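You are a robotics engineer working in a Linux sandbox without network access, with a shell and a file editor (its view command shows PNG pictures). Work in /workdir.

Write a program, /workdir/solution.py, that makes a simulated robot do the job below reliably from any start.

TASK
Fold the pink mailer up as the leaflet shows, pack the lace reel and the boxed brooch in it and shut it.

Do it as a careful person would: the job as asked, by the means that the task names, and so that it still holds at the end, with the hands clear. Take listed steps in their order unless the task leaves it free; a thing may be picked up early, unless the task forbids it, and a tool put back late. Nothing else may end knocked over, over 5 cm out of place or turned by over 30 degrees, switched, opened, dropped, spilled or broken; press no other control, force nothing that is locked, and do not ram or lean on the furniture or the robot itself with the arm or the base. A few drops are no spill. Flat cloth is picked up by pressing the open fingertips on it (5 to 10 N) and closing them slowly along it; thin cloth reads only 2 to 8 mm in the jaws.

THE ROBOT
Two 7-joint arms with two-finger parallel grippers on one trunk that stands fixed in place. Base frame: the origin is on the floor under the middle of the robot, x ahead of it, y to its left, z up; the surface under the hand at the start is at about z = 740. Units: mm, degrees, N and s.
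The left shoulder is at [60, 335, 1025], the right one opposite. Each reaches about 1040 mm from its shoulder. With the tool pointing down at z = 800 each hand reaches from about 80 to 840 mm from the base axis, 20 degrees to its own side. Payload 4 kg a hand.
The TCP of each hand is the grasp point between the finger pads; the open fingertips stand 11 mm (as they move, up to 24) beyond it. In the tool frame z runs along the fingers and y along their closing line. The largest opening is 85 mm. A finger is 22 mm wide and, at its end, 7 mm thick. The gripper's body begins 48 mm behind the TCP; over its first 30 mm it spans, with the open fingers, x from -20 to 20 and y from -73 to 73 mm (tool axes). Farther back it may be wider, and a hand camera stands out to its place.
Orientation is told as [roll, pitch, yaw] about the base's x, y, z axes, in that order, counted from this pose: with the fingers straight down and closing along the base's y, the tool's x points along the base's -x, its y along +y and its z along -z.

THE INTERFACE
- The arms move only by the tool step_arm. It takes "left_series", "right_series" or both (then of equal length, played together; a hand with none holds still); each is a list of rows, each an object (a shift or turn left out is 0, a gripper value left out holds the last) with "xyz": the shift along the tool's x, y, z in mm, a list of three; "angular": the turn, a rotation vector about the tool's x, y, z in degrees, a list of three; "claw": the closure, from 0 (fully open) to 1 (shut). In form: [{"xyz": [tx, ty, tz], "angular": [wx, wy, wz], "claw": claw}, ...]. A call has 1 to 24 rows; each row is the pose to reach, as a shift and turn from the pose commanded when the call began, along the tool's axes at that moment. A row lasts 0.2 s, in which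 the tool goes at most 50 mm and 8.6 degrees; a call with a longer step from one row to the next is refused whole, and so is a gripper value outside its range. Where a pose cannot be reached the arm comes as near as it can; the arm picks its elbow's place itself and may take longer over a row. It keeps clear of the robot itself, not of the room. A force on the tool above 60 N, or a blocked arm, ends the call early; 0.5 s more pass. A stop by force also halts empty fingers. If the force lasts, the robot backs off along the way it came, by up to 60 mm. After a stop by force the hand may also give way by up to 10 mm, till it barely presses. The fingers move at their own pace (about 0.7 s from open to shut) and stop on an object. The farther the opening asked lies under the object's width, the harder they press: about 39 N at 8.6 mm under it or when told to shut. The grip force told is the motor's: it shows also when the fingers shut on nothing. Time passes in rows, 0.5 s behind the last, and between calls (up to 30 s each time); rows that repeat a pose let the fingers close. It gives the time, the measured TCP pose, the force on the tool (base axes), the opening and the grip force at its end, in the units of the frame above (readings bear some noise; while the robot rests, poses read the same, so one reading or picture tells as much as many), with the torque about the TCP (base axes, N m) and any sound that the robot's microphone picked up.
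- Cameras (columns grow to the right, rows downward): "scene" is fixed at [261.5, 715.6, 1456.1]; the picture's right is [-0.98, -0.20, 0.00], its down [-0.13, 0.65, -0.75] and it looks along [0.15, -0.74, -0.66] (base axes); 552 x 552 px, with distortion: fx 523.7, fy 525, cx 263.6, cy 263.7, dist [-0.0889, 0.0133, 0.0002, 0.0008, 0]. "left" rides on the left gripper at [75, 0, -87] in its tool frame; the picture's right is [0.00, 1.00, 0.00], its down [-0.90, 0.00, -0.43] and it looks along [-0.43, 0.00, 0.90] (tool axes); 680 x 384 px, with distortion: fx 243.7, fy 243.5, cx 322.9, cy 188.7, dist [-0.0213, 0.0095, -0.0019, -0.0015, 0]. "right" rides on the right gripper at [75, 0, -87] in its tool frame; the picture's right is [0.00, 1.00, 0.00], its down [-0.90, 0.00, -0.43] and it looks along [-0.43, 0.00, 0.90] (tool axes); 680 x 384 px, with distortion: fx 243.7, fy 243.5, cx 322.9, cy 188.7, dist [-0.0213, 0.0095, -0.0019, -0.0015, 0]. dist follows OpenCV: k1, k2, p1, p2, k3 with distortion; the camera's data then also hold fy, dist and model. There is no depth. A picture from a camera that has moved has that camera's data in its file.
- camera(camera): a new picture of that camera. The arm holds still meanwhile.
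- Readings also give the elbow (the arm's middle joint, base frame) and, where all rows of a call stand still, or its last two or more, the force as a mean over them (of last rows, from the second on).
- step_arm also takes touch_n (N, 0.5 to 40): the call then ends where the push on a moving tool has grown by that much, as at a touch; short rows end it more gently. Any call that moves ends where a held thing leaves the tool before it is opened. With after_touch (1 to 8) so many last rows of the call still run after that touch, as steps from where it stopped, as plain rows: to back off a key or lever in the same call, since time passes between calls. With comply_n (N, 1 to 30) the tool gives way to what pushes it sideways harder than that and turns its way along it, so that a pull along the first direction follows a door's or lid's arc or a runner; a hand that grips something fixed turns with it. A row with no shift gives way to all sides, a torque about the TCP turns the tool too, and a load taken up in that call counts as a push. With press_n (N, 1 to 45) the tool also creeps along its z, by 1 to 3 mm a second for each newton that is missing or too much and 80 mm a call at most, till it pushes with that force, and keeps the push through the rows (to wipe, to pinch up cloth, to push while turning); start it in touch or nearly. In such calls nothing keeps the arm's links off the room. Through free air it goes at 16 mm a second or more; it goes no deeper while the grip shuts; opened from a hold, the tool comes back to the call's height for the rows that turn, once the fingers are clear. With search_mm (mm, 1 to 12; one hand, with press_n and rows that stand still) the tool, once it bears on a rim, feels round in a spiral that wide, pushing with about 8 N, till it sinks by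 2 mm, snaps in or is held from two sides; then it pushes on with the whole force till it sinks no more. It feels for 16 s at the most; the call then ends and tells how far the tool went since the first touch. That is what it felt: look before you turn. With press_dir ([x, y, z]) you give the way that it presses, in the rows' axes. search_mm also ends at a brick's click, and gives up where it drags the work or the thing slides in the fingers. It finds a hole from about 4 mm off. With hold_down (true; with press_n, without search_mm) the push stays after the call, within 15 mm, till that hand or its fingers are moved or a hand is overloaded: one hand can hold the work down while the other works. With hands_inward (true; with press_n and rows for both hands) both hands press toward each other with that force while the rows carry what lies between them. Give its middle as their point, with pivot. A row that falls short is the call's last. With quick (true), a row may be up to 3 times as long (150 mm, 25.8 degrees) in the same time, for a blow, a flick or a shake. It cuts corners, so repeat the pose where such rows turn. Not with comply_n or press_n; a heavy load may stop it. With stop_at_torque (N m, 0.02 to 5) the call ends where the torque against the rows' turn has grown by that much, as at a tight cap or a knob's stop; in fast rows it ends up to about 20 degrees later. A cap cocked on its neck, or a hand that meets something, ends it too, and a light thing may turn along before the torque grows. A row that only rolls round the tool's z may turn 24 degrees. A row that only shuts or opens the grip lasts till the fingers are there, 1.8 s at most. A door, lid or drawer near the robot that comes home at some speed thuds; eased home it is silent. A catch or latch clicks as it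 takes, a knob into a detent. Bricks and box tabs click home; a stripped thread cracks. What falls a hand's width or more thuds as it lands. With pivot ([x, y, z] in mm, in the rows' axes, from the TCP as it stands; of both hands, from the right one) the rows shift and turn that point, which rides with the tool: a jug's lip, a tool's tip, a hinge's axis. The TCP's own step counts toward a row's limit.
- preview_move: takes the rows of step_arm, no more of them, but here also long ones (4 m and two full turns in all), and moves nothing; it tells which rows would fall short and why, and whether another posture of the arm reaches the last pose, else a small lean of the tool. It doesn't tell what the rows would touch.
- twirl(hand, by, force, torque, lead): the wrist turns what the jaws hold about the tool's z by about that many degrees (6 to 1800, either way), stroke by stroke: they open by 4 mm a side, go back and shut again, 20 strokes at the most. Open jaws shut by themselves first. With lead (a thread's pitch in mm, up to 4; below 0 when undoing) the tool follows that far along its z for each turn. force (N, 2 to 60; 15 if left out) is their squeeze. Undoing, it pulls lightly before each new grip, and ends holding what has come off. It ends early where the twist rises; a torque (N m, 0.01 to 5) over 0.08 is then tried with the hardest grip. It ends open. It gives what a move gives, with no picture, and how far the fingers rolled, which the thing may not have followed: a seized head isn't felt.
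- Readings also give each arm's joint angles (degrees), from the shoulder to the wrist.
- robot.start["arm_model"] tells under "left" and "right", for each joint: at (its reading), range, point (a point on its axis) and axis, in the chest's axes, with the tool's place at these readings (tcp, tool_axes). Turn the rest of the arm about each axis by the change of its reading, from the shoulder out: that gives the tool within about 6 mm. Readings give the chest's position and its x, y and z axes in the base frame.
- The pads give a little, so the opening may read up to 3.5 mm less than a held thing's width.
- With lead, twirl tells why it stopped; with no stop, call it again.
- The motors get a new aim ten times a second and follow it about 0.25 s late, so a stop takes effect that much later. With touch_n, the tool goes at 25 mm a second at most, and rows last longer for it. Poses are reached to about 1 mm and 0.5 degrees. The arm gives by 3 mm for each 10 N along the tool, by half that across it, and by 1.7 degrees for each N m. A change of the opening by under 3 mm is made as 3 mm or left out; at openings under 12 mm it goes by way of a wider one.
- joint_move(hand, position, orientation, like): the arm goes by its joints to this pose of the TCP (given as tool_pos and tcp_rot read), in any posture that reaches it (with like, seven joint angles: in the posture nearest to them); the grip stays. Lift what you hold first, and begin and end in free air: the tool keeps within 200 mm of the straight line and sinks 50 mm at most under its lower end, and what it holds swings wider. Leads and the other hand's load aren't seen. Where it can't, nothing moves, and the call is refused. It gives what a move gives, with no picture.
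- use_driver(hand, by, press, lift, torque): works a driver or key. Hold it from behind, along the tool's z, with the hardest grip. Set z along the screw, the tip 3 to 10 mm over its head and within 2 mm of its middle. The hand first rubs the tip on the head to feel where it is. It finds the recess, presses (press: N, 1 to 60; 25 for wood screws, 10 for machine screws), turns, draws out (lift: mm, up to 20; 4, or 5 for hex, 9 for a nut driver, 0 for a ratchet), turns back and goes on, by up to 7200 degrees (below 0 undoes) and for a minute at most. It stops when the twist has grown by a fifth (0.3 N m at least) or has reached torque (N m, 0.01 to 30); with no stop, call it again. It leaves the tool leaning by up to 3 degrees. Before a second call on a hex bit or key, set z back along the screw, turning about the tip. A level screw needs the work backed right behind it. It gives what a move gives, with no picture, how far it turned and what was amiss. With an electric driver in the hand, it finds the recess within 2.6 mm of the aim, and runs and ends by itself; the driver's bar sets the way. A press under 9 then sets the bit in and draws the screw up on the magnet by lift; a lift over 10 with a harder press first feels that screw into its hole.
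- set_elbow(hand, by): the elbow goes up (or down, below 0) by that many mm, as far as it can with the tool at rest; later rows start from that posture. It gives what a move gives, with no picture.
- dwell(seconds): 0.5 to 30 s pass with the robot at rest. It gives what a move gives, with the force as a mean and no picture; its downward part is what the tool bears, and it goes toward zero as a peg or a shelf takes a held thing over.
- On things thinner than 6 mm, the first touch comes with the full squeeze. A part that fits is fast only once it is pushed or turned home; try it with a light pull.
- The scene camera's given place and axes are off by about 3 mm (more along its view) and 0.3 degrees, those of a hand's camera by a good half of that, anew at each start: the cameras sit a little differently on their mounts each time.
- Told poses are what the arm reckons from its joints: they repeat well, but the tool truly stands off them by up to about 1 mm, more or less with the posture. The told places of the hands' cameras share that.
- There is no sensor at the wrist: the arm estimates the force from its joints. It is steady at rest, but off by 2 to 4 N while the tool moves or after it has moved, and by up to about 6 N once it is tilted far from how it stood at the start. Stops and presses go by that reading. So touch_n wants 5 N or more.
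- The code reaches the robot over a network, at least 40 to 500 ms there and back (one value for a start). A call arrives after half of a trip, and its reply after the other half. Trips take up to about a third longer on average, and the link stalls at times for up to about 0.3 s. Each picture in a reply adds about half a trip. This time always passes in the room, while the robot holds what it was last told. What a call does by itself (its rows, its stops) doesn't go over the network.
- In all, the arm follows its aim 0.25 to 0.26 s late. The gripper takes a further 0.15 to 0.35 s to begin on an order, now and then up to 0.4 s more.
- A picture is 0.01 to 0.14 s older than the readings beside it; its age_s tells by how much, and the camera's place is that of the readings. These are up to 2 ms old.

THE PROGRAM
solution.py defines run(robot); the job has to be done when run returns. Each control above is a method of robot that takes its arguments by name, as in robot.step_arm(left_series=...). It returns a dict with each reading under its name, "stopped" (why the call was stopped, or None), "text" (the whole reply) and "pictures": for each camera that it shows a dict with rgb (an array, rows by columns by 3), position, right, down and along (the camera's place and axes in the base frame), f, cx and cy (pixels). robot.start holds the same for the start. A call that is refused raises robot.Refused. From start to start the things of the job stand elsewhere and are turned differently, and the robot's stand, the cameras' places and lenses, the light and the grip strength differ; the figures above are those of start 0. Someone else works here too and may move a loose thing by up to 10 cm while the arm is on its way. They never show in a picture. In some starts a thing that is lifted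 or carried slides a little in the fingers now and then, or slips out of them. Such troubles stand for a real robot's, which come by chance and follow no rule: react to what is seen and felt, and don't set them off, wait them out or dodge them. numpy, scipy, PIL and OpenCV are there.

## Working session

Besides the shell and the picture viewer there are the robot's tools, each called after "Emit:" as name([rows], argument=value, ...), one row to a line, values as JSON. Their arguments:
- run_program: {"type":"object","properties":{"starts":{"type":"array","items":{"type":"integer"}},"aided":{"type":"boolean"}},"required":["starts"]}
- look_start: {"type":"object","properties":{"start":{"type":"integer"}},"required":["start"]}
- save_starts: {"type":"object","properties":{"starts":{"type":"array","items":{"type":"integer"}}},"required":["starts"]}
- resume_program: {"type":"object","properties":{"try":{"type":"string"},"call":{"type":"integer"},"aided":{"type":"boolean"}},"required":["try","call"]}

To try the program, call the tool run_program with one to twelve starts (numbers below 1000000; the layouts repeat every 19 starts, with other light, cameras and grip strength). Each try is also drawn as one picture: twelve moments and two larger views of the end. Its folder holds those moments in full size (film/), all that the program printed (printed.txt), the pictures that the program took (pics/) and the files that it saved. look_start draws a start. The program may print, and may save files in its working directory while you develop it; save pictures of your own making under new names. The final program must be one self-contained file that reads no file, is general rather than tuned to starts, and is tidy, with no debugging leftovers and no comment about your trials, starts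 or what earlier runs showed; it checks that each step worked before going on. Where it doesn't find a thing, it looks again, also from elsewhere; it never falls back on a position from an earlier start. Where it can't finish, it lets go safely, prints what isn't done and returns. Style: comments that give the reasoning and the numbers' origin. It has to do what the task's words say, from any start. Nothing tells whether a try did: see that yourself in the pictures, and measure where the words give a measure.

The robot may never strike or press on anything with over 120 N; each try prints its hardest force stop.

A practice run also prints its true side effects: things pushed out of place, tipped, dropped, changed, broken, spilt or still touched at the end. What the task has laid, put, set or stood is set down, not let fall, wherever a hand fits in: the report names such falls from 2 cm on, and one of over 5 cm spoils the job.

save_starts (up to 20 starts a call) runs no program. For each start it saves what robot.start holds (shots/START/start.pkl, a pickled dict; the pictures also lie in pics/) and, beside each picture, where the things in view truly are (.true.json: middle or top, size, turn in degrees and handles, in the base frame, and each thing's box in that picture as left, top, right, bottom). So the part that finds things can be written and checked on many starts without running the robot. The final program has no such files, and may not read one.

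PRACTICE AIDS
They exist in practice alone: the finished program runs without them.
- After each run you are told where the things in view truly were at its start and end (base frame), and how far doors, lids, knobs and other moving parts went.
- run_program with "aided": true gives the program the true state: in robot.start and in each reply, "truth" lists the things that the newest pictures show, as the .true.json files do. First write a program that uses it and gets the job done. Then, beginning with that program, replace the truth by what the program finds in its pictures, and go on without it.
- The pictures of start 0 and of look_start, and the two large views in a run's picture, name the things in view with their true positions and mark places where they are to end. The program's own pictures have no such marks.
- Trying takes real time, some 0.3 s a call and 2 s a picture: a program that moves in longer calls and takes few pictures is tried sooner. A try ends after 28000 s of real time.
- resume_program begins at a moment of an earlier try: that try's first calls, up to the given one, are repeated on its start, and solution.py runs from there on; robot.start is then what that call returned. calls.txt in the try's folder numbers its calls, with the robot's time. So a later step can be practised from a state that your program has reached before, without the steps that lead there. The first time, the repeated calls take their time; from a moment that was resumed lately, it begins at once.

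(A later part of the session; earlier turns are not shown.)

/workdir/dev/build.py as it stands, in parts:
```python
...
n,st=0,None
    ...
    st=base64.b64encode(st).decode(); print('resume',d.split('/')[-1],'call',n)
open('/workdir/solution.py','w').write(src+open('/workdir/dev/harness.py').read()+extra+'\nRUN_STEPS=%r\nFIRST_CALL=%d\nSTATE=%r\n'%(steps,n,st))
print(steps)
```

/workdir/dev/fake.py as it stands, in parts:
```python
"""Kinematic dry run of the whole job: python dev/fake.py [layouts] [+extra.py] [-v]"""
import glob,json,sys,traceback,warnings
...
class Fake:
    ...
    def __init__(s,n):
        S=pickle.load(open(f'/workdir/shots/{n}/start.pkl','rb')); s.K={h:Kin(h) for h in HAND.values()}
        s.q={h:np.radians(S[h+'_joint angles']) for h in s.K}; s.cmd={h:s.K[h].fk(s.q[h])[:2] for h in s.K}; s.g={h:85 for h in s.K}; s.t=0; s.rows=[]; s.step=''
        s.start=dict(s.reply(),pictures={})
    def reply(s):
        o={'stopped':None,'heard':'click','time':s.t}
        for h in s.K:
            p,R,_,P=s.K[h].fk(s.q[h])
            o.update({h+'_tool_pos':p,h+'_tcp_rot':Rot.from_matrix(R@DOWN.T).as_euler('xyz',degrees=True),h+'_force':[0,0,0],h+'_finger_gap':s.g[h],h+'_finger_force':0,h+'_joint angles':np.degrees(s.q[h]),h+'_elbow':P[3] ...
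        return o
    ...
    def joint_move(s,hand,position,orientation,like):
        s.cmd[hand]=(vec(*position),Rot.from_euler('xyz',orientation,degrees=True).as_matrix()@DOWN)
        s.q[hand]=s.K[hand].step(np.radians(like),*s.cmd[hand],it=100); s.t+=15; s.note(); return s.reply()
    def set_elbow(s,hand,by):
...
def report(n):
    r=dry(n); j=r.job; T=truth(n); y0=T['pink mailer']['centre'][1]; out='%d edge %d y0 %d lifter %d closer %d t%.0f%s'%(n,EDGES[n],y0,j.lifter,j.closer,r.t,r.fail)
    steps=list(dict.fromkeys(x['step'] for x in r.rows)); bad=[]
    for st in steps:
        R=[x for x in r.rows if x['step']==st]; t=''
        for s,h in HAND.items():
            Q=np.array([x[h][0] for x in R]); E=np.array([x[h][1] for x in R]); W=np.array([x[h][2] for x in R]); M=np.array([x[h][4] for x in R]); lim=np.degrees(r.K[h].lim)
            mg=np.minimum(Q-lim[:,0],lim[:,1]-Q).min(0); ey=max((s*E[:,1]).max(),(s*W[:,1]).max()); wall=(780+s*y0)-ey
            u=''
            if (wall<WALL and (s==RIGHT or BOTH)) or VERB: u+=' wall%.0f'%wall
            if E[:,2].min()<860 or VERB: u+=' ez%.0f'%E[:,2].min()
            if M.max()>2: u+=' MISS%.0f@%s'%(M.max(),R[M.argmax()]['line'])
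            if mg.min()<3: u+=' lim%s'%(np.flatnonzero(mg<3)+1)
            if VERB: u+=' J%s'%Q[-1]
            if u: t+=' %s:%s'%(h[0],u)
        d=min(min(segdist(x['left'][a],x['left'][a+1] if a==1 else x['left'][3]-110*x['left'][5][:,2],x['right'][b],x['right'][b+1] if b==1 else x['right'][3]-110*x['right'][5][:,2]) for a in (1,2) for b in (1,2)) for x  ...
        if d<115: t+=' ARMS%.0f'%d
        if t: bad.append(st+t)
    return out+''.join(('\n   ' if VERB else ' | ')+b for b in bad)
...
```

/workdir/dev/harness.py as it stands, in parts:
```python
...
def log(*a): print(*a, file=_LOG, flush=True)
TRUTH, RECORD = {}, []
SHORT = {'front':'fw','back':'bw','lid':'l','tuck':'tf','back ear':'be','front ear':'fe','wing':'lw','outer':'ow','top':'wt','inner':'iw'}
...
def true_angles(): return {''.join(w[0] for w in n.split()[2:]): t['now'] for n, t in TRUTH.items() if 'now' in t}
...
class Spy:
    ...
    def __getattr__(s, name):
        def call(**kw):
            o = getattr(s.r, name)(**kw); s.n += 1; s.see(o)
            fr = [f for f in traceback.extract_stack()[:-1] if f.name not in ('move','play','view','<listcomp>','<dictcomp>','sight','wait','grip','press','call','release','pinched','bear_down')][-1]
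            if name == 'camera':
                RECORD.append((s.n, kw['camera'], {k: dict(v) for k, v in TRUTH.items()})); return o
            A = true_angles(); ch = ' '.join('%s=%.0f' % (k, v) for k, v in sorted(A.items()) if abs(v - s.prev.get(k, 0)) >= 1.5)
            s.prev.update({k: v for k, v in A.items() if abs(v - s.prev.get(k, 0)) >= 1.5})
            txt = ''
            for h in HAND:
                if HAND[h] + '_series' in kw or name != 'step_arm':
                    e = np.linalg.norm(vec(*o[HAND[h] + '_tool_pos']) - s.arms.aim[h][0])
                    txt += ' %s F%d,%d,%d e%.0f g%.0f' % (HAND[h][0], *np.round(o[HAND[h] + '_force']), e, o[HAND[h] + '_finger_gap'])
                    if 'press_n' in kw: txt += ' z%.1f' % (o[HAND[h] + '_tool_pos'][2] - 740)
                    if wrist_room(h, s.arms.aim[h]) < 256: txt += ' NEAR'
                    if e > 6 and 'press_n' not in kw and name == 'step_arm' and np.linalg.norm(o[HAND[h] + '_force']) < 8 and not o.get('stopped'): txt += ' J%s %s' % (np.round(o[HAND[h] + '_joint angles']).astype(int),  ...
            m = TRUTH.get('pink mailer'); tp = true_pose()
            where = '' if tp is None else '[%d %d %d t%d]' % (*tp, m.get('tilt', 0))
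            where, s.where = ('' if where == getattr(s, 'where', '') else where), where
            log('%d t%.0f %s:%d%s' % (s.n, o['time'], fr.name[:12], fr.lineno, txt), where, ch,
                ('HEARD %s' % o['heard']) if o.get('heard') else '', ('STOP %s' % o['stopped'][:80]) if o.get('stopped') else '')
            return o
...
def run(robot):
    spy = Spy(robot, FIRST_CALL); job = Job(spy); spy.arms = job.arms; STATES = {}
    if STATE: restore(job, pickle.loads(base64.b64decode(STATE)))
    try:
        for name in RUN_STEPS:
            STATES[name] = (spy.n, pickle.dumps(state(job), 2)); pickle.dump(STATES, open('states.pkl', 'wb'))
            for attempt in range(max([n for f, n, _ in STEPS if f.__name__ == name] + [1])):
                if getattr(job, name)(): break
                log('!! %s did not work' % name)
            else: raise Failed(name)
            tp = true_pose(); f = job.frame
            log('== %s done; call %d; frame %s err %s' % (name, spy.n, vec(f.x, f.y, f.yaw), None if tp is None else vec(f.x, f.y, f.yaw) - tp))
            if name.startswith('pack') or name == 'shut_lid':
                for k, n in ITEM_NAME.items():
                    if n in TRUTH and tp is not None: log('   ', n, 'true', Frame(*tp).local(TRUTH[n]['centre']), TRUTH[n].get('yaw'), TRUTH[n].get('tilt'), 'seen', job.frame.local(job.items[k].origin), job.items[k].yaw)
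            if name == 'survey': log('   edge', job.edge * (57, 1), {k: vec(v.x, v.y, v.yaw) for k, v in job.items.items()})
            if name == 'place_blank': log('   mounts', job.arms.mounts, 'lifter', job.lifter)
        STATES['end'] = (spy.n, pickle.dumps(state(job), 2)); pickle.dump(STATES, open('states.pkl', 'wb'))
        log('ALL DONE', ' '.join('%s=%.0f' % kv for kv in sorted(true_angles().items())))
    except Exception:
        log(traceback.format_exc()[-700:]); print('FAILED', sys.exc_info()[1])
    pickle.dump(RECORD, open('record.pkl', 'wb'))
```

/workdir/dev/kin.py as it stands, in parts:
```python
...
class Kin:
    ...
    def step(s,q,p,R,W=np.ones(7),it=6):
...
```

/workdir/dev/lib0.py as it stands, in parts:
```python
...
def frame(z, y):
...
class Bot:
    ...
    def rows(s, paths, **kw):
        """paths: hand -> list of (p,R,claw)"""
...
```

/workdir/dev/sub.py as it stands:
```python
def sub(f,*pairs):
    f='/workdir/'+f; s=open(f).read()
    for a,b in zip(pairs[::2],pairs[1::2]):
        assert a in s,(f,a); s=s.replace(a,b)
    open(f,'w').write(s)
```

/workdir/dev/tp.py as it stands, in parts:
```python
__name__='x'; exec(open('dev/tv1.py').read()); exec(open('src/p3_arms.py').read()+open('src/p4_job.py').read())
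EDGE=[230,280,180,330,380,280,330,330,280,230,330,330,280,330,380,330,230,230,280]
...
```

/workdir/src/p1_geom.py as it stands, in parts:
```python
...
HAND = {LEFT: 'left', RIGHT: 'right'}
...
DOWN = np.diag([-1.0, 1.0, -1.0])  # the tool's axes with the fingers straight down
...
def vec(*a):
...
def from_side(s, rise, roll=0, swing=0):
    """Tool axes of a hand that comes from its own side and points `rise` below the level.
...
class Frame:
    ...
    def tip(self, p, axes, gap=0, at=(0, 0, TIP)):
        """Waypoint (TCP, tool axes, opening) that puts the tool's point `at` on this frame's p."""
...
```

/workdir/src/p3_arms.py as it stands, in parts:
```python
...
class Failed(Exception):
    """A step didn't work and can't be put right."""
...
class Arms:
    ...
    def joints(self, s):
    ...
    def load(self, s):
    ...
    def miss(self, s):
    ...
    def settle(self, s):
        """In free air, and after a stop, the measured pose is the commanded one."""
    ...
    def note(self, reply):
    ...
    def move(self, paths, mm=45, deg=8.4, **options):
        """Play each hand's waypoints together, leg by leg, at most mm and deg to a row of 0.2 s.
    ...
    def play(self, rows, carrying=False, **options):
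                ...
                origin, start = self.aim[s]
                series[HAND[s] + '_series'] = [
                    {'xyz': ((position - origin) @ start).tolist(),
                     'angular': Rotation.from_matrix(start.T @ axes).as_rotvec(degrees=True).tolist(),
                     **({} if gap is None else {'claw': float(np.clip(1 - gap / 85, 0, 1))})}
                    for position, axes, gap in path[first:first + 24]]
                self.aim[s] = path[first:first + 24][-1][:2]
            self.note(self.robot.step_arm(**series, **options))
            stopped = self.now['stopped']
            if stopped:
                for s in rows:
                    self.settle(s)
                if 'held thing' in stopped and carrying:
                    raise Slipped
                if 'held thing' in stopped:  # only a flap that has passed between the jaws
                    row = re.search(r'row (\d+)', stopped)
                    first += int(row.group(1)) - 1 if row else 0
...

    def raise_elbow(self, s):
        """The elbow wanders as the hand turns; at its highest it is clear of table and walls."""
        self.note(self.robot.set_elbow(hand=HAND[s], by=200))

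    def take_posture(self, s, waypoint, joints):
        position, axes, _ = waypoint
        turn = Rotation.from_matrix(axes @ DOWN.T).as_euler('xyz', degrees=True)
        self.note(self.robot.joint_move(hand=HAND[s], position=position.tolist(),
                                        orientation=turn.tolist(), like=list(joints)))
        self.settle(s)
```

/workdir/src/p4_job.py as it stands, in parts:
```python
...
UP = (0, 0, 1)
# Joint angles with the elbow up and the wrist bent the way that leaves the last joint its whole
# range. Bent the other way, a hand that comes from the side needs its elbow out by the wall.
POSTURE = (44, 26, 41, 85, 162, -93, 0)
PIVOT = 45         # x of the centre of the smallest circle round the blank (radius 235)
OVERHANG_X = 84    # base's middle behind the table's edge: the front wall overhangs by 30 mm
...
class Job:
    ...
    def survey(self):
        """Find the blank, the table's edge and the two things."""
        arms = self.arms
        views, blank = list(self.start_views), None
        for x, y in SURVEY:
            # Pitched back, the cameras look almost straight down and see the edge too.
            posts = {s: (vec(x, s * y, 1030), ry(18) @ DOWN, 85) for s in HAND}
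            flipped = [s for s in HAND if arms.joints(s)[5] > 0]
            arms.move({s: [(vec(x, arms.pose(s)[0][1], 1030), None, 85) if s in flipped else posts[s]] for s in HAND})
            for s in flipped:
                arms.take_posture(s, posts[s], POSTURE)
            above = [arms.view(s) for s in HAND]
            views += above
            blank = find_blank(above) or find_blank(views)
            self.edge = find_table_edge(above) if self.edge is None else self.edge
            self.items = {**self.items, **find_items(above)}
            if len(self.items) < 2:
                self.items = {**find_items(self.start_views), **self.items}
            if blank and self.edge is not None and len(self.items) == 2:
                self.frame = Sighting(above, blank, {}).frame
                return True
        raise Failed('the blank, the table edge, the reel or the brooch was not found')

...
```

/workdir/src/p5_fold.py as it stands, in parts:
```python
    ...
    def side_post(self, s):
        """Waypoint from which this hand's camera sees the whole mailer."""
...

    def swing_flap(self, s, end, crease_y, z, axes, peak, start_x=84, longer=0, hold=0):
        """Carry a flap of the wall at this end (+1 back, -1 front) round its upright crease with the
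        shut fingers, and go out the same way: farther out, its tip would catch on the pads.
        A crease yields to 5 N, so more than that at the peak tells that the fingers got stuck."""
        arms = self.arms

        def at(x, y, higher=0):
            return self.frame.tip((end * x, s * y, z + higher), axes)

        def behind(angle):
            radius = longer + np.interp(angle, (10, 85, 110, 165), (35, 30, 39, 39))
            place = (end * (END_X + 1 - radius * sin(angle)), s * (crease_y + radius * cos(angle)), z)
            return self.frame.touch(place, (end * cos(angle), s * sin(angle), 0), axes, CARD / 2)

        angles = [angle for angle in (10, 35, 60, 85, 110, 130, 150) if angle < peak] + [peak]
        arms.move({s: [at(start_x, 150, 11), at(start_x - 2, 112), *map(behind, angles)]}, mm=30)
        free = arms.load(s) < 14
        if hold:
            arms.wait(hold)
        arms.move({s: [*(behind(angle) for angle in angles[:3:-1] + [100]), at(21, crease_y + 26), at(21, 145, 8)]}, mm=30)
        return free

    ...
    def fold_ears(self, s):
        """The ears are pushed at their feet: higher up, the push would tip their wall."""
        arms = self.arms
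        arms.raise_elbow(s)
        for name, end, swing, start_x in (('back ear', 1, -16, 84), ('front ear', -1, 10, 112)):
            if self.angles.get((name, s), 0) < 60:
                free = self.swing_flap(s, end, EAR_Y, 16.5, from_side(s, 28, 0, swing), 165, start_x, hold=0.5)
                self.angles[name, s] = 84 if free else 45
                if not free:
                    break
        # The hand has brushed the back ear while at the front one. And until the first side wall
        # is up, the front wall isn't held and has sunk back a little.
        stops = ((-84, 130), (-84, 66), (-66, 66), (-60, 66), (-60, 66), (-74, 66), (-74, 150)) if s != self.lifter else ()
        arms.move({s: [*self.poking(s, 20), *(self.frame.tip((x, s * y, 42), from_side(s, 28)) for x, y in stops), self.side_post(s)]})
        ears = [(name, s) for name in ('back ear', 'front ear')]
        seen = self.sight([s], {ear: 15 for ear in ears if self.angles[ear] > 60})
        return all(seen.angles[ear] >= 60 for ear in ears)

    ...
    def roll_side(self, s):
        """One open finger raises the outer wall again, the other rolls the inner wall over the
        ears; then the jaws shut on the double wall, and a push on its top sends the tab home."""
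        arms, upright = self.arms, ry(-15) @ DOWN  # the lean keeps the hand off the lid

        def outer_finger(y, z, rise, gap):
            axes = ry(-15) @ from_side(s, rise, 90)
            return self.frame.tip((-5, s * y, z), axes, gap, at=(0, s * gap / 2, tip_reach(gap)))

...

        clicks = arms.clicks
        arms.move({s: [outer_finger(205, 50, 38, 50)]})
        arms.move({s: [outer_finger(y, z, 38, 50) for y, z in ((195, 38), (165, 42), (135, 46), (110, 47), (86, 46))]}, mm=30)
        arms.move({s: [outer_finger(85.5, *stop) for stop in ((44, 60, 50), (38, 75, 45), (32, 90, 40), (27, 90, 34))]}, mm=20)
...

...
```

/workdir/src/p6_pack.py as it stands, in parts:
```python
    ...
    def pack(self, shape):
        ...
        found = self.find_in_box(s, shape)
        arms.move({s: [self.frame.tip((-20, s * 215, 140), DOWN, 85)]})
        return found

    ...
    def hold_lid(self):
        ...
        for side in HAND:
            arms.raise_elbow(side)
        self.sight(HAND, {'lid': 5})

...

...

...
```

```bash
cd /workdir && python - <<'EOF'
exec(open('dev/sub.py').read())
sub('src/p4_job.py','''# Joint angles with the elbow up and the wrist bent the way that leaves the last joint its whole
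# range. Bent the other way, a hand that comes from the side needs its elbow out by the wall.
POSTURE = (44, 26, 41, 85, 162, -93, 0)
''','''# Joint angles for a hand from above and from the side: the elbow is up and a little inward, and the
# wrist is bent backward. Bent forward, the last joint's stop would force the elbow out to the wall.
POSTURE_ABOVE = (44, 26, 41, 85, 162, -93, 0)
POSTURE_SIDE = (5, 46, 40, 115, 108, -84, -13)
''',"posts[s], POSTURE)","posts[s], POSTURE_ABOVE)")
sub('src/p3_arms.py','''    def raise_elbow(self, s):
        """The elbow wanders as the hand turns; at its highest it is clear of table and walls."""
        self.note(self.robot.set_elbow(hand=HAND[s], by=200))

''','')
sub('src/p5_fold.py','''        arms.raise_elbow(s)
''','','''    def swing_flap(''','''    def mind_elbow(self, s):
        """At the side post, take up the posture again if the elbow has wandered off."""
        if np.abs(np.subtract(self.arms.joints(s), POSTURE_SIDE))[[2, 5]].max() > 18:
            self.arms.take_posture(s, self.side_post(s), POSTURE_SIDE)

    def swing_flap(''','''        clicks = arms.clicks
''','''        clicks = arms.clicks
        self.mind_elbow(s)
''','''        arms = self.arms
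        for name, end, swing''','''        arms = self.arms
        self.mind_elbow(s)
        for name, end, swing''')
sub('src/p6_pack.py',"arms.raise_elbow(side)","self.mind_elbow(side)")
sub('dev/fake.py',"s.t+=15; s.note();","s.t+=15; s.jm+=' %s:%s%s'%(s.step[:9],hand[0],'!' if q0[5]>0 else ''); s.note();","        s.cmd[hand]=(vec(*position)","        q0=s.q[hand]; s.cmd[hand]=(vec(*position)","s.rows=[];","s.rows=[]; s.jm='';","r.t,r.fail)","r.t,r.fail+r.jm[20:])")
EOF
python dev/fake.py | cut -c1-700
```

```text
0 edge 230 y0 -24 lifter 1 closer 1 t297 | tuck_in l: lim[6] | shut_lid l: lim[6]
1 edge 280 y0 30 lifter 1 closer 1 t312 hold_lid:l!
2 edge 180 y0 73 lifter 1 closer 1 t330 first_ear:r! second_ea:l | place_blank l: lim[4] r: lim[4] | crease_back l: lim[4 5] | fold_front l: lim[4] r: lim[4] | hold_back_wall l: MISS3@hold_back_wall:861 lim[4] r: wall-10 MISS136@hold_back_wall:873 lim[4] | move_in r: wall-17
3 edge 330 y0 31 lifter -1 closer 1 t311 hold_lid:l!
4 edge 380 y0 -117 lifter 1 closer 1 t298 | pack_brooch ARMS97 | hold_lid r: lim[6] | fold_wing r: lim[6] | tuck_in l: lim[6] r: lim[6] | shut_lid l: lim[6]
5 edge 280 y0 -24 lifter -1 closer 1 t298 | tuck_in l: lim[6] | shut_lid l: lim[6]
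6 edge 330 y0 -63 lifter 1 closer 1 t297 | tuck_in l: lim[6] | shut_lid l: lim[6]
7 edge 330 y0 -148 lifter 1 closer 1 t308 | pack_brooch ARMS114 | hold_lid r: lim[6] | fold_wing r: lim[6] | tuck_in l: lim[6] | shut_lid l: lim[6]
8 edge 280 y0 -64 lifter 1 closer 1 t299 | hold_lid r: lim[6] | fold_wing r: lim[6] | tuck_in l: lim[6] r: lim[6] | shut_lid l: lim[6]
9 edge 230 y0 -171 lifter 1 closer 1 t297 | hold_back_wall r: lim[4] | hold_lid r: lim[6] | fold_wing r: lim[6] | tuck_in l: lim[6] | shut_lid l: lim[6]
10 edge 330 y0 -13 lifter 1 closer 1 t311 hold_lid:l!
11 edge 330 y0 93 lifter -1 closer 1 t312 hold_lid:l!
12 edge 280 y0 -80 lifter 1 closer 1 t312 hold_lid:l! | hold_lid r: lim[6] | fold_wing r: lim[6] | tuck_in r: lim[6]
13 edge 330 y0 12 lifter 1 closer 1 t297 | hold_lid r: lim[6] | tuck_in l: lim[6] | shut_lid l: lim[6]
14 edge 380 y0 -11 lifter -1 closer 1 t298 | tuck_in l: lim[6] | shut_lid l: lim[6]
15 edge 330 y0 -109 lifter 1 closer 1 t297 | pack_brooch ARMS104 | hold_lid r: lim[6] | fold_wing r: lim[6] | tuck_in l: lim[6] r: lim[6] | shut_lid l: lim[6]
16 edge 230 y0 75 lifter -1 closer 1 t312 hold_lid:l | pack_reel l: lim[4]
17 edge 230 y0 -170 lifter 1 closer 1 t312 hold_lid:l! | hold_back_wall r: lim[4] | hold_lid r: lim[6] | fold_wing r: lim[6] | tuck_in r: lim[6]
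18 edge 280 y0 60 lifter 1 closer 1 t312 hold_lid:l!
```

```bash
cd /workdir && python - <<'EOF'
exec(open('dev/sub.py').read())
s=open('src/p3_arms.py').read()
a=s.index("            stopped = self.now['stopped']"); b=s.index("    def take_posture")
s=s[:a]+'''            stopped = self.now['stopped'] or ''
            short = re.search(r'out of reach.*?row (\\d+).*?short by ([\\d.]+) mm', self.now['text'])
            for s in rows:
                if stopped or short or (s in self.strained and self.load(s) < 6):
                    self.settle(s)
            if 'held thing' in stopped and carrying:
                raise Slipped
            # The rest still has to be played if only a flap has passed between the jaws, or if a
            # joint's stop has kept a hand a few mm from one row.
            if 'held thing' in stopped or (short and not stopped and float(short.group(2)) < 12):
                row = re.search(r'row (\\d+)', stopped) or short
                first += int(row.group(1)) - bool(stopped) if row else 0
                return self.move({s: path[first:] for s, path in rows.items()}, carrying=carrying, **options)
            if stopped and 'touch_n' in options:
                return False
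            if stopped or short:
                raise Failed(stopped or 'a hand cannot reach its place')
            if 'press_n' not in options and any(self.load(s) < 6 and self.miss(s) > 25 for s in rows):
                raise Failed('a hand did not get where it was sent')
        return True

'''+s[b:]
open('src/p3_arms.py','w').write(s)
sub('src/p6_pack.py',"        arms.move({s: [self.frame.tip((-20, s * 215, 140), DOWN, 85)]})\n        return found","        arms.move({s: [self.frame.tip((-20, s * 140, 140), from_side(s, 70, 45), 85), self.side_post(s)]})\n        return found")
sub('dev/fake.py',"o={'stopped':None,","o={'stopped':None,'text':'',")
sub('dev/harness.py',"            A = true_angles(); ch","            JOINTS.append((s.n, name, kw, {k: v for k, v in o.items() if k not in ('pictures', 'truth')}))\n            A = true_angles(); ch",
"TRUTH, RECORD = {}, []","TRUTH, RECORD, JOINTS = {}, [], []",
"    pickle.dump(RECORD, open('record.pkl', 'wb'))","    pickle.dump(RECORD, open('record.pkl', 'wb')); pickle.dump(JOINTS, open('joints.pkl', 'wb'))",
"""                    if e > 6 and 'press_n' not in kw and name == 'step_arm' and np.linalg.norm(o[HAND[h] + '_force']) < 8 and not o.get('stopped'): txt += ' J%s %s' % (np.round(o[HAND[h] + '_joint angles']).astype(int), o['text'][:o['text'].find('time')][:160])
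""","""                    J, E = np.round(o[HAND[h] + '_joint angles']).astype(int), o[HAND[h] + '_elbow']
                    if abs(E[1]) > 600 or E[2] < 900: txt += ' ELBOW%d,%d' % (E[1], E[2])
                    if J[5] > 0 or J[5] < -114 or max(abs(J[4]), abs(J[6])) > 172 or name == 'joint_move' and kw['hand'] == HAND[h]: txt += ' J%s' % J
            txt += ''.join(' TEXT ' + l[:170] for l in o['text'].splitlines() if ':' not in l[:20] and 'joints allow' not in l and not o.get('stopped'))
""")
EOF
python dev/fake.py | cut -c1-400; python dev/build.py ..
```

```text
0 edge 230 y0 -24 lifter 1 closer 1 t298 | tuck_in l: lim[6] | shut_lid l: lim[6]
1 edge 280 y0 30 lifter 1 closer 1 t313 hold_lid:l!
2 edge 180 y0 73 lifter 1 closer 1 t331 first_ear:r! second_ea:l | place_blank l: lim[4] r: lim[4] | crease_back l: lim[4 5] | fold_front l: lim[4] r: lim[4] | hold_back_wall l: MISS3@hold_back_wall:862 lim[4] r: wall-10 MISS136@hold_back_wall:874 lim[4] | move_in r: wall-17
3 edge 330 y0 31 lifter -1 closer 1 t313 hold_lid:l!
4 edge 380 y0 -117 lifter 1 closer 1 t299 | hold_lid r: lim[6] | fold_wing r: lim[6] | tuck_in l: lim[6] | shut_lid l: lim[6]
5 edge 280 y0 -24 lifter -1 closer 1 t299 | tuck_in l: lim[6] | shut_lid l: lim[6]
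6 edge 330 y0 -63 lifter 1 closer 1 t298 | tuck_in l: lim[6] | shut_lid l: lim[6]
7 edge 330 y0 -148 lifter 1 closer 1 t309 | hold_lid r: lim[6] | fold_wing r: lim[6] | tuck_in l: lim[6] r: lim[6] | shut_lid l: lim[6]
8 edge 280 y0 -64 lifter 1 closer 1 t300 | hold_lid r: lim[6] | fold_wing r: lim[6] | tuck_in l: lim[6] | shut_lid l: lim[6]
9 edge 230 y0 -171 lifter 1 closer 1 t299 | hold_back_wall r: lim[4] | hold_lid r: lim[6] | fold_wing r: lim[6] | tuck_in l: lim[6] | shut_lid l: lim[6]
10 edge 330 y0 -13 lifter 1 closer 1 t312 hold_lid:l!
11 edge 330 y0 93 lifter -1 closer 1 t313 hold_lid:l!
12 edge 280 y0 -80 lifter 1 closer 1 t313 hold_lid:l! | hold_lid r: lim[6] | fold_wing r: lim[6] | tuck_in r: lim[6]
13 edge 330 y0 12 lifter 1 closer 1 t298 | tuck_in l: lim[6] | shut_lid l: lim[6]
14 edge 380 y0 -11 lifter -1 closer 1 t299 | tuck_in l: lim[6] | shut_lid l: lim[6]
15 edge 330 y0 -109 lifter 1 closer 1 t298 | hold_lid r: lim[6] | fold_wing r: lim[6] | tuck_in l: lim[6] r: lim[6] | shut_lid l: lim[6]
16 edge 230 y0 75 lifter -1 closer 1 t299 | pack_reel l: lim[4] | tuck_in l: lim[6] | shut_lid l: lim[6]
17 edge 230 y0 -170 lifter 1 closer 1 t313 hold_lid:l! | hold_back_wall r: lim[4] | hold_lid r: lim[6] | fold_wing r: lim[6] | tuck_in r: lim[6]
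18 edge 280 y0 60 lifter 1 closer 1 t313 hold_lid:l!
['survey', 'place_blank', 'crease_back', 'fold_front', 'hold_back_wall', 'move_in', 'first_ears', 'first_raise', 'first_roll', 'change_hands', 'second_ears', 'second_raise', 'second_roll', 'let_go_of_box', 'pack_reel', 'pack_brooch', 'hold_lid', 'hold_wing', 'fold_wing', 'tuck_in', 'shut_lid', 'clear_hands']
```

Emit:
run_program(starts=[11,4], aided=true)

```text
start 11: the program ran to its end; ended at 343 s after 158 calls; force stops 0; side effects: none; picture: runs/059_start11/film.png
truly, at the start (base frame, mm): pink mailer middle [477.0, 93.0, 741.0], turned -88.0 degrees; lace reel middle [453.0, 445.0, 749.0], turned -85.0 degrees; pink mailer inside top [481.0, 93.0, 743.0], turned -88.0 degrees; boxed brooch middle [527.0, -248.0, 749.0], turned -107.0 degrees; pink mailer right inner wall middle [482.0, -90.0, 741.0], turned to -0.0 degrees (shut 90.0, open 0.0); pink mailer left inner wall middle [471.0, 277.0, 741.0], turned to -0.0 degrees (shut 90.0, open 0.0); pink mailer right wall top middle [481.0, -57.0, 741.0], turned to -0.0 degrees (shut 90.0, open 0.0); pink mailer left wall top middle [472.0, 243.0, 741.0], turned to -0.0 degrees (shut 90.0, open 0.0); pink mailer right outer wall middle [480.0, -22.0, 741.0], turned to -0.0 degrees (shut 90.0, open 0.0); pink mailer right back ear middle [561.0, -7.0, 741.0], turned to 0.0 degrees (shut 90.0, open 0.0); pink mailer left outer wall middle [473.0, 208.0, 741.0], turned to -0.0 degrees (shut 90.0, open 0.0); pink mailer left back ear middle [555.0, 198.0, 741.0], turned to 0.0 degrees (shut 90.0, open 0.0); pink mailer right front ear middle [398.0, -12.0, 741.0], turned to -0.0 degrees (shut 90.0, open 0.0); pink mailer right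 lid wing middle [644.0, 3.0, 741.0], turned to 0.0 degrees (shut 90.0, open 0.0); pink mailer left front ear middle [392.0, 193.0, 741.0], turned to -0.0 degrees (shut 90.0, open 0.0); pink mailer left lid wing middle [638.0, 193.0, 741.0], turned to 0.0 degrees (shut 90.0, open 0.0)
truly, at the end (base frame, mm): pink mailer left wall top middle [452.0, 155.0, 804.0], turned to 94.1 degrees (shut 90.0, open 0.0); pink mailer right wall top middle [452.0, -5.0, 805.0], turned to 89.1 degrees (shut 90.0, open 0.0); pink mailer left outer wall middle [452.0, 159.0, 773.0], turned to 89.6 degrees (shut 90.0, open 0.0); pink mailer right outer wall middle [452.0, -8.0, 773.0], turned to 89.6 degrees (shut 90.0, open 0.0); pink mailer right inner wall middle [452.0, -1.0, 774.0], turned to 90.2 degrees (shut 90.0, open 0.0); pink mailer left lid wing middle [454.0, 142.0, 780.0], turned to 103.3 degrees (shut 90.0, open 0.0); pink mailer right lid wing middle [454.0, 6.0, 779.0], turned to 97.3 degrees (shut 90.0, open 0.0); pink mailer lid middle [453.0, 75.0, 802.0], turned to 91.5 degrees (shut 90.0, open 0.0); pink mailer front wall middle [400.0, 75.0, 773.0], turned to 89.2 degrees (shut 90.0, open 0.0); pink mailer tuck flap middle [403.0, 75.0, 772.0], turned to 88.1 degrees (shut 90.0, open 0.0); pink mailer back wall middle [503.0, 75.0, 773.0], turned to 91.2 degrees (shut 90.0, open 0.0)
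truly, parts that move: pink mailer right inner wall turns from 90 (shut) to 0 (open) degrees: -0 at the start, -0 to 110.5 on the way, 90.2 at the end; pink mailer left inner wall turns from 90 (shut) to 0 (open) degrees: -0 at the start, -0 to 111.5 on the way, 85.2 at the end; pink mailer right wall top turns from 90 (shut) to 0 (open) degrees: -0 at the start, -0 to 98.5 on the way, 89.1 at the end; pink mailer left wall top turns from 90 (shut) to 0 (open) degrees: -0 at the start, -0 to 99.1 on the way, 94.1 at the end; pink mailer right outer wall turns from 90 (shut) to 0 (open) degrees: -0 at the start, -0 to 90.4 on the way, 89.6 at the end; pink mailer right back ear turns from 90 (shut) to 0 (open) degrees: 0 at the start, 0 to 159.2 on the way, 89.5 at the end; pink mailer left outer wall turns from 90 (shut) to 0 (open) degrees: -0 at the start, -0 to 90.4 on the way, 89.6 at the end; pink mailer left back ear turns from 90 (shut) to 0 (open) degrees: 0 at the start, 0 to 159.5 on the way, 89.5 at the end

start 4: the program ran to its end; ended at 447 s after 185 calls; force stops 0; side effects: none; picture: runs/059_start4/film.png
truly, at the start (base frame, mm): pink mailer middle [507.0, -117.0, 741.0], turned -54.0 degrees; lace reel middle [497.0, 167.0, 749.0], turned -171.0 degrees; pink mailer inside top [510.0, -114.0, 743.0], turned -54.0 degrees; boxed brooch middle [546.0, -477.0, 749.0], turned 76.0 degrees; pink mailer left inner wall middle [399.0, 32.0, 741.0], turned to -0.0 degrees (shut 90.0, open 0.0); pink mailer left wall top middle [419.0, 5.0, 741.0], turned to -0.0 degrees (shut 90.0, open 0.0); pink mailer left back ear middle [513.0, 14.0, 741.0], turned to 0.0 degrees (shut 90.0, open 0.0); pink mailer left outer wall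 middle [440.0, -24.0, 741.0], turned to -0.0 degrees (shut 90.0, open 0.0); pink mailer right inner wall middle [615.0, -265.0, 741.0], turned to -0.0 degrees (shut 90.0, open 0.0); pink mailer left lid wing middle [584.0, 57.0, 741.0], turned to 0.0 degrees (shut 90.0, open 0.0); pink mailer right front ear middle [501.0, -248.0, 741.0], turned to -0.0 degrees (shut 90.0, open 0.0); pink mailer right wall top middle [595.0, -238.0, 741.0], turned to -0.0 degrees (shut 90.0, open 0.0); pink mailer left front ear middle [381.0, -82.0, 741.0], turned to -0.0 degrees (shut 90.0, open 0.0); pink mailer back wall middle [575.0, -68.0, 741.0], turned to -0.0 degrees (shut 90.0, open 0.0); pink mailer right outer wall middle [575.0, -210.0, 741.0], turned to -0.0 degrees (shut 90.0, open 0.0); pink mailer lid middle [640.0, -20.0, 741.0], turned to -0.0 degrees (shut 90.0, open 0.0)
truly, at the end (base frame, mm): pink mailer middle [497.0, -54.0, 741.0], turned -96.0 degrees; lace reel middle [520.0, -32.0, 752.0], turned -178.0 degrees; boxed brooch middle [488.0, -90.0, 752.0], turned 82.0 degrees; pink mailer left wall top middle [506.0, 26.0, 805.0], turned to 89.4 degrees (shut 90.0, open 0.0); pink mailer left lid wing middle [502.0, 13.0, 818.0], turned to 103.1 degrees (shut 90.0, open 0.0); pink mailer left outer wall middle [507.0, 29.0, 773.0], turned to 89.6 degrees (shut 90.0, open 0.0); pink mailer left inner wall middle [506.0, 22.0, 774.0], turned to 90.0 degrees (shut 90.0, open 0.0); pink mailer tuck flap middle [442.0, -47.0, 863.0], turned to 44.0 degrees (shut 90.0, open 0.0); pink mailer lid middle [509.0, -55.0, 835.0], turned to 50.9 degrees (shut 90.0, open 0.0); pink mailer front wall middle [446.0, -48.0, 773.0], turned to 90.7 degrees (shut 90.0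, open 0.0); pink mailer back wall middle [548.0, -59.0, 773.0], turned to 90.9 degrees (shut 90.0, open 0.0); pink mailer right wall top middle [488.0, -133.0, 804.0], turned to 94.0 degrees (shut 90.0, open 0.0); pink mailer right outer wall middle [488.0, -137.0, 773.0], turned to 89.6 degrees (shut 90.0, open 0.0); pink mailer right lid wing middle [487.0, -124.0, 817.0], turned to 92.5 degrees (shut 90.0, open 0.0)
truly, parts that move: pink mailer left inner wall turns from 90 (shut) to 0 (open) degrees: -0 at the start, -0 to 108.7 on the way, 90 at the end; pink mailer left wall top turns from 90 (shut) to 0 (open) degrees: -0 at the start, -1 to 98.7 on the way, 89.4 at the end; pink mailer left back ear turns from 90 (shut) to 0 (open) degrees: 0 at the start, -1.3 to 161 on the way, 89.5 at the end; pink mailer left outer wall turns from 90 (shut) to 0 (open) degrees: -0 at the start, -1.9 to 90.4 on the way, 89.6 at the end; pink mailer right inner wall turns from 90 (shut) to 0 (open) degrees: -0 at the start, -0 to 102 on the way, 85.3 at the end; pink mailer left lid wing turns from 90 (shut) to 0 (open) degrees: 0 at the start, 0 to 172 on the way, 103.1 at the end; pink mailer right front ear turns from 90 (shut) to 0 (open) degrees: -0 at the start, -75.5 to 164.4 on the way, 89.7 at the end; pink mailer right wall top turns from 90 (shut) to 0 (open) degrees: -0 at the start, -0.3 to 98 on the way, 94 at the end
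FAILED shut_lid
```

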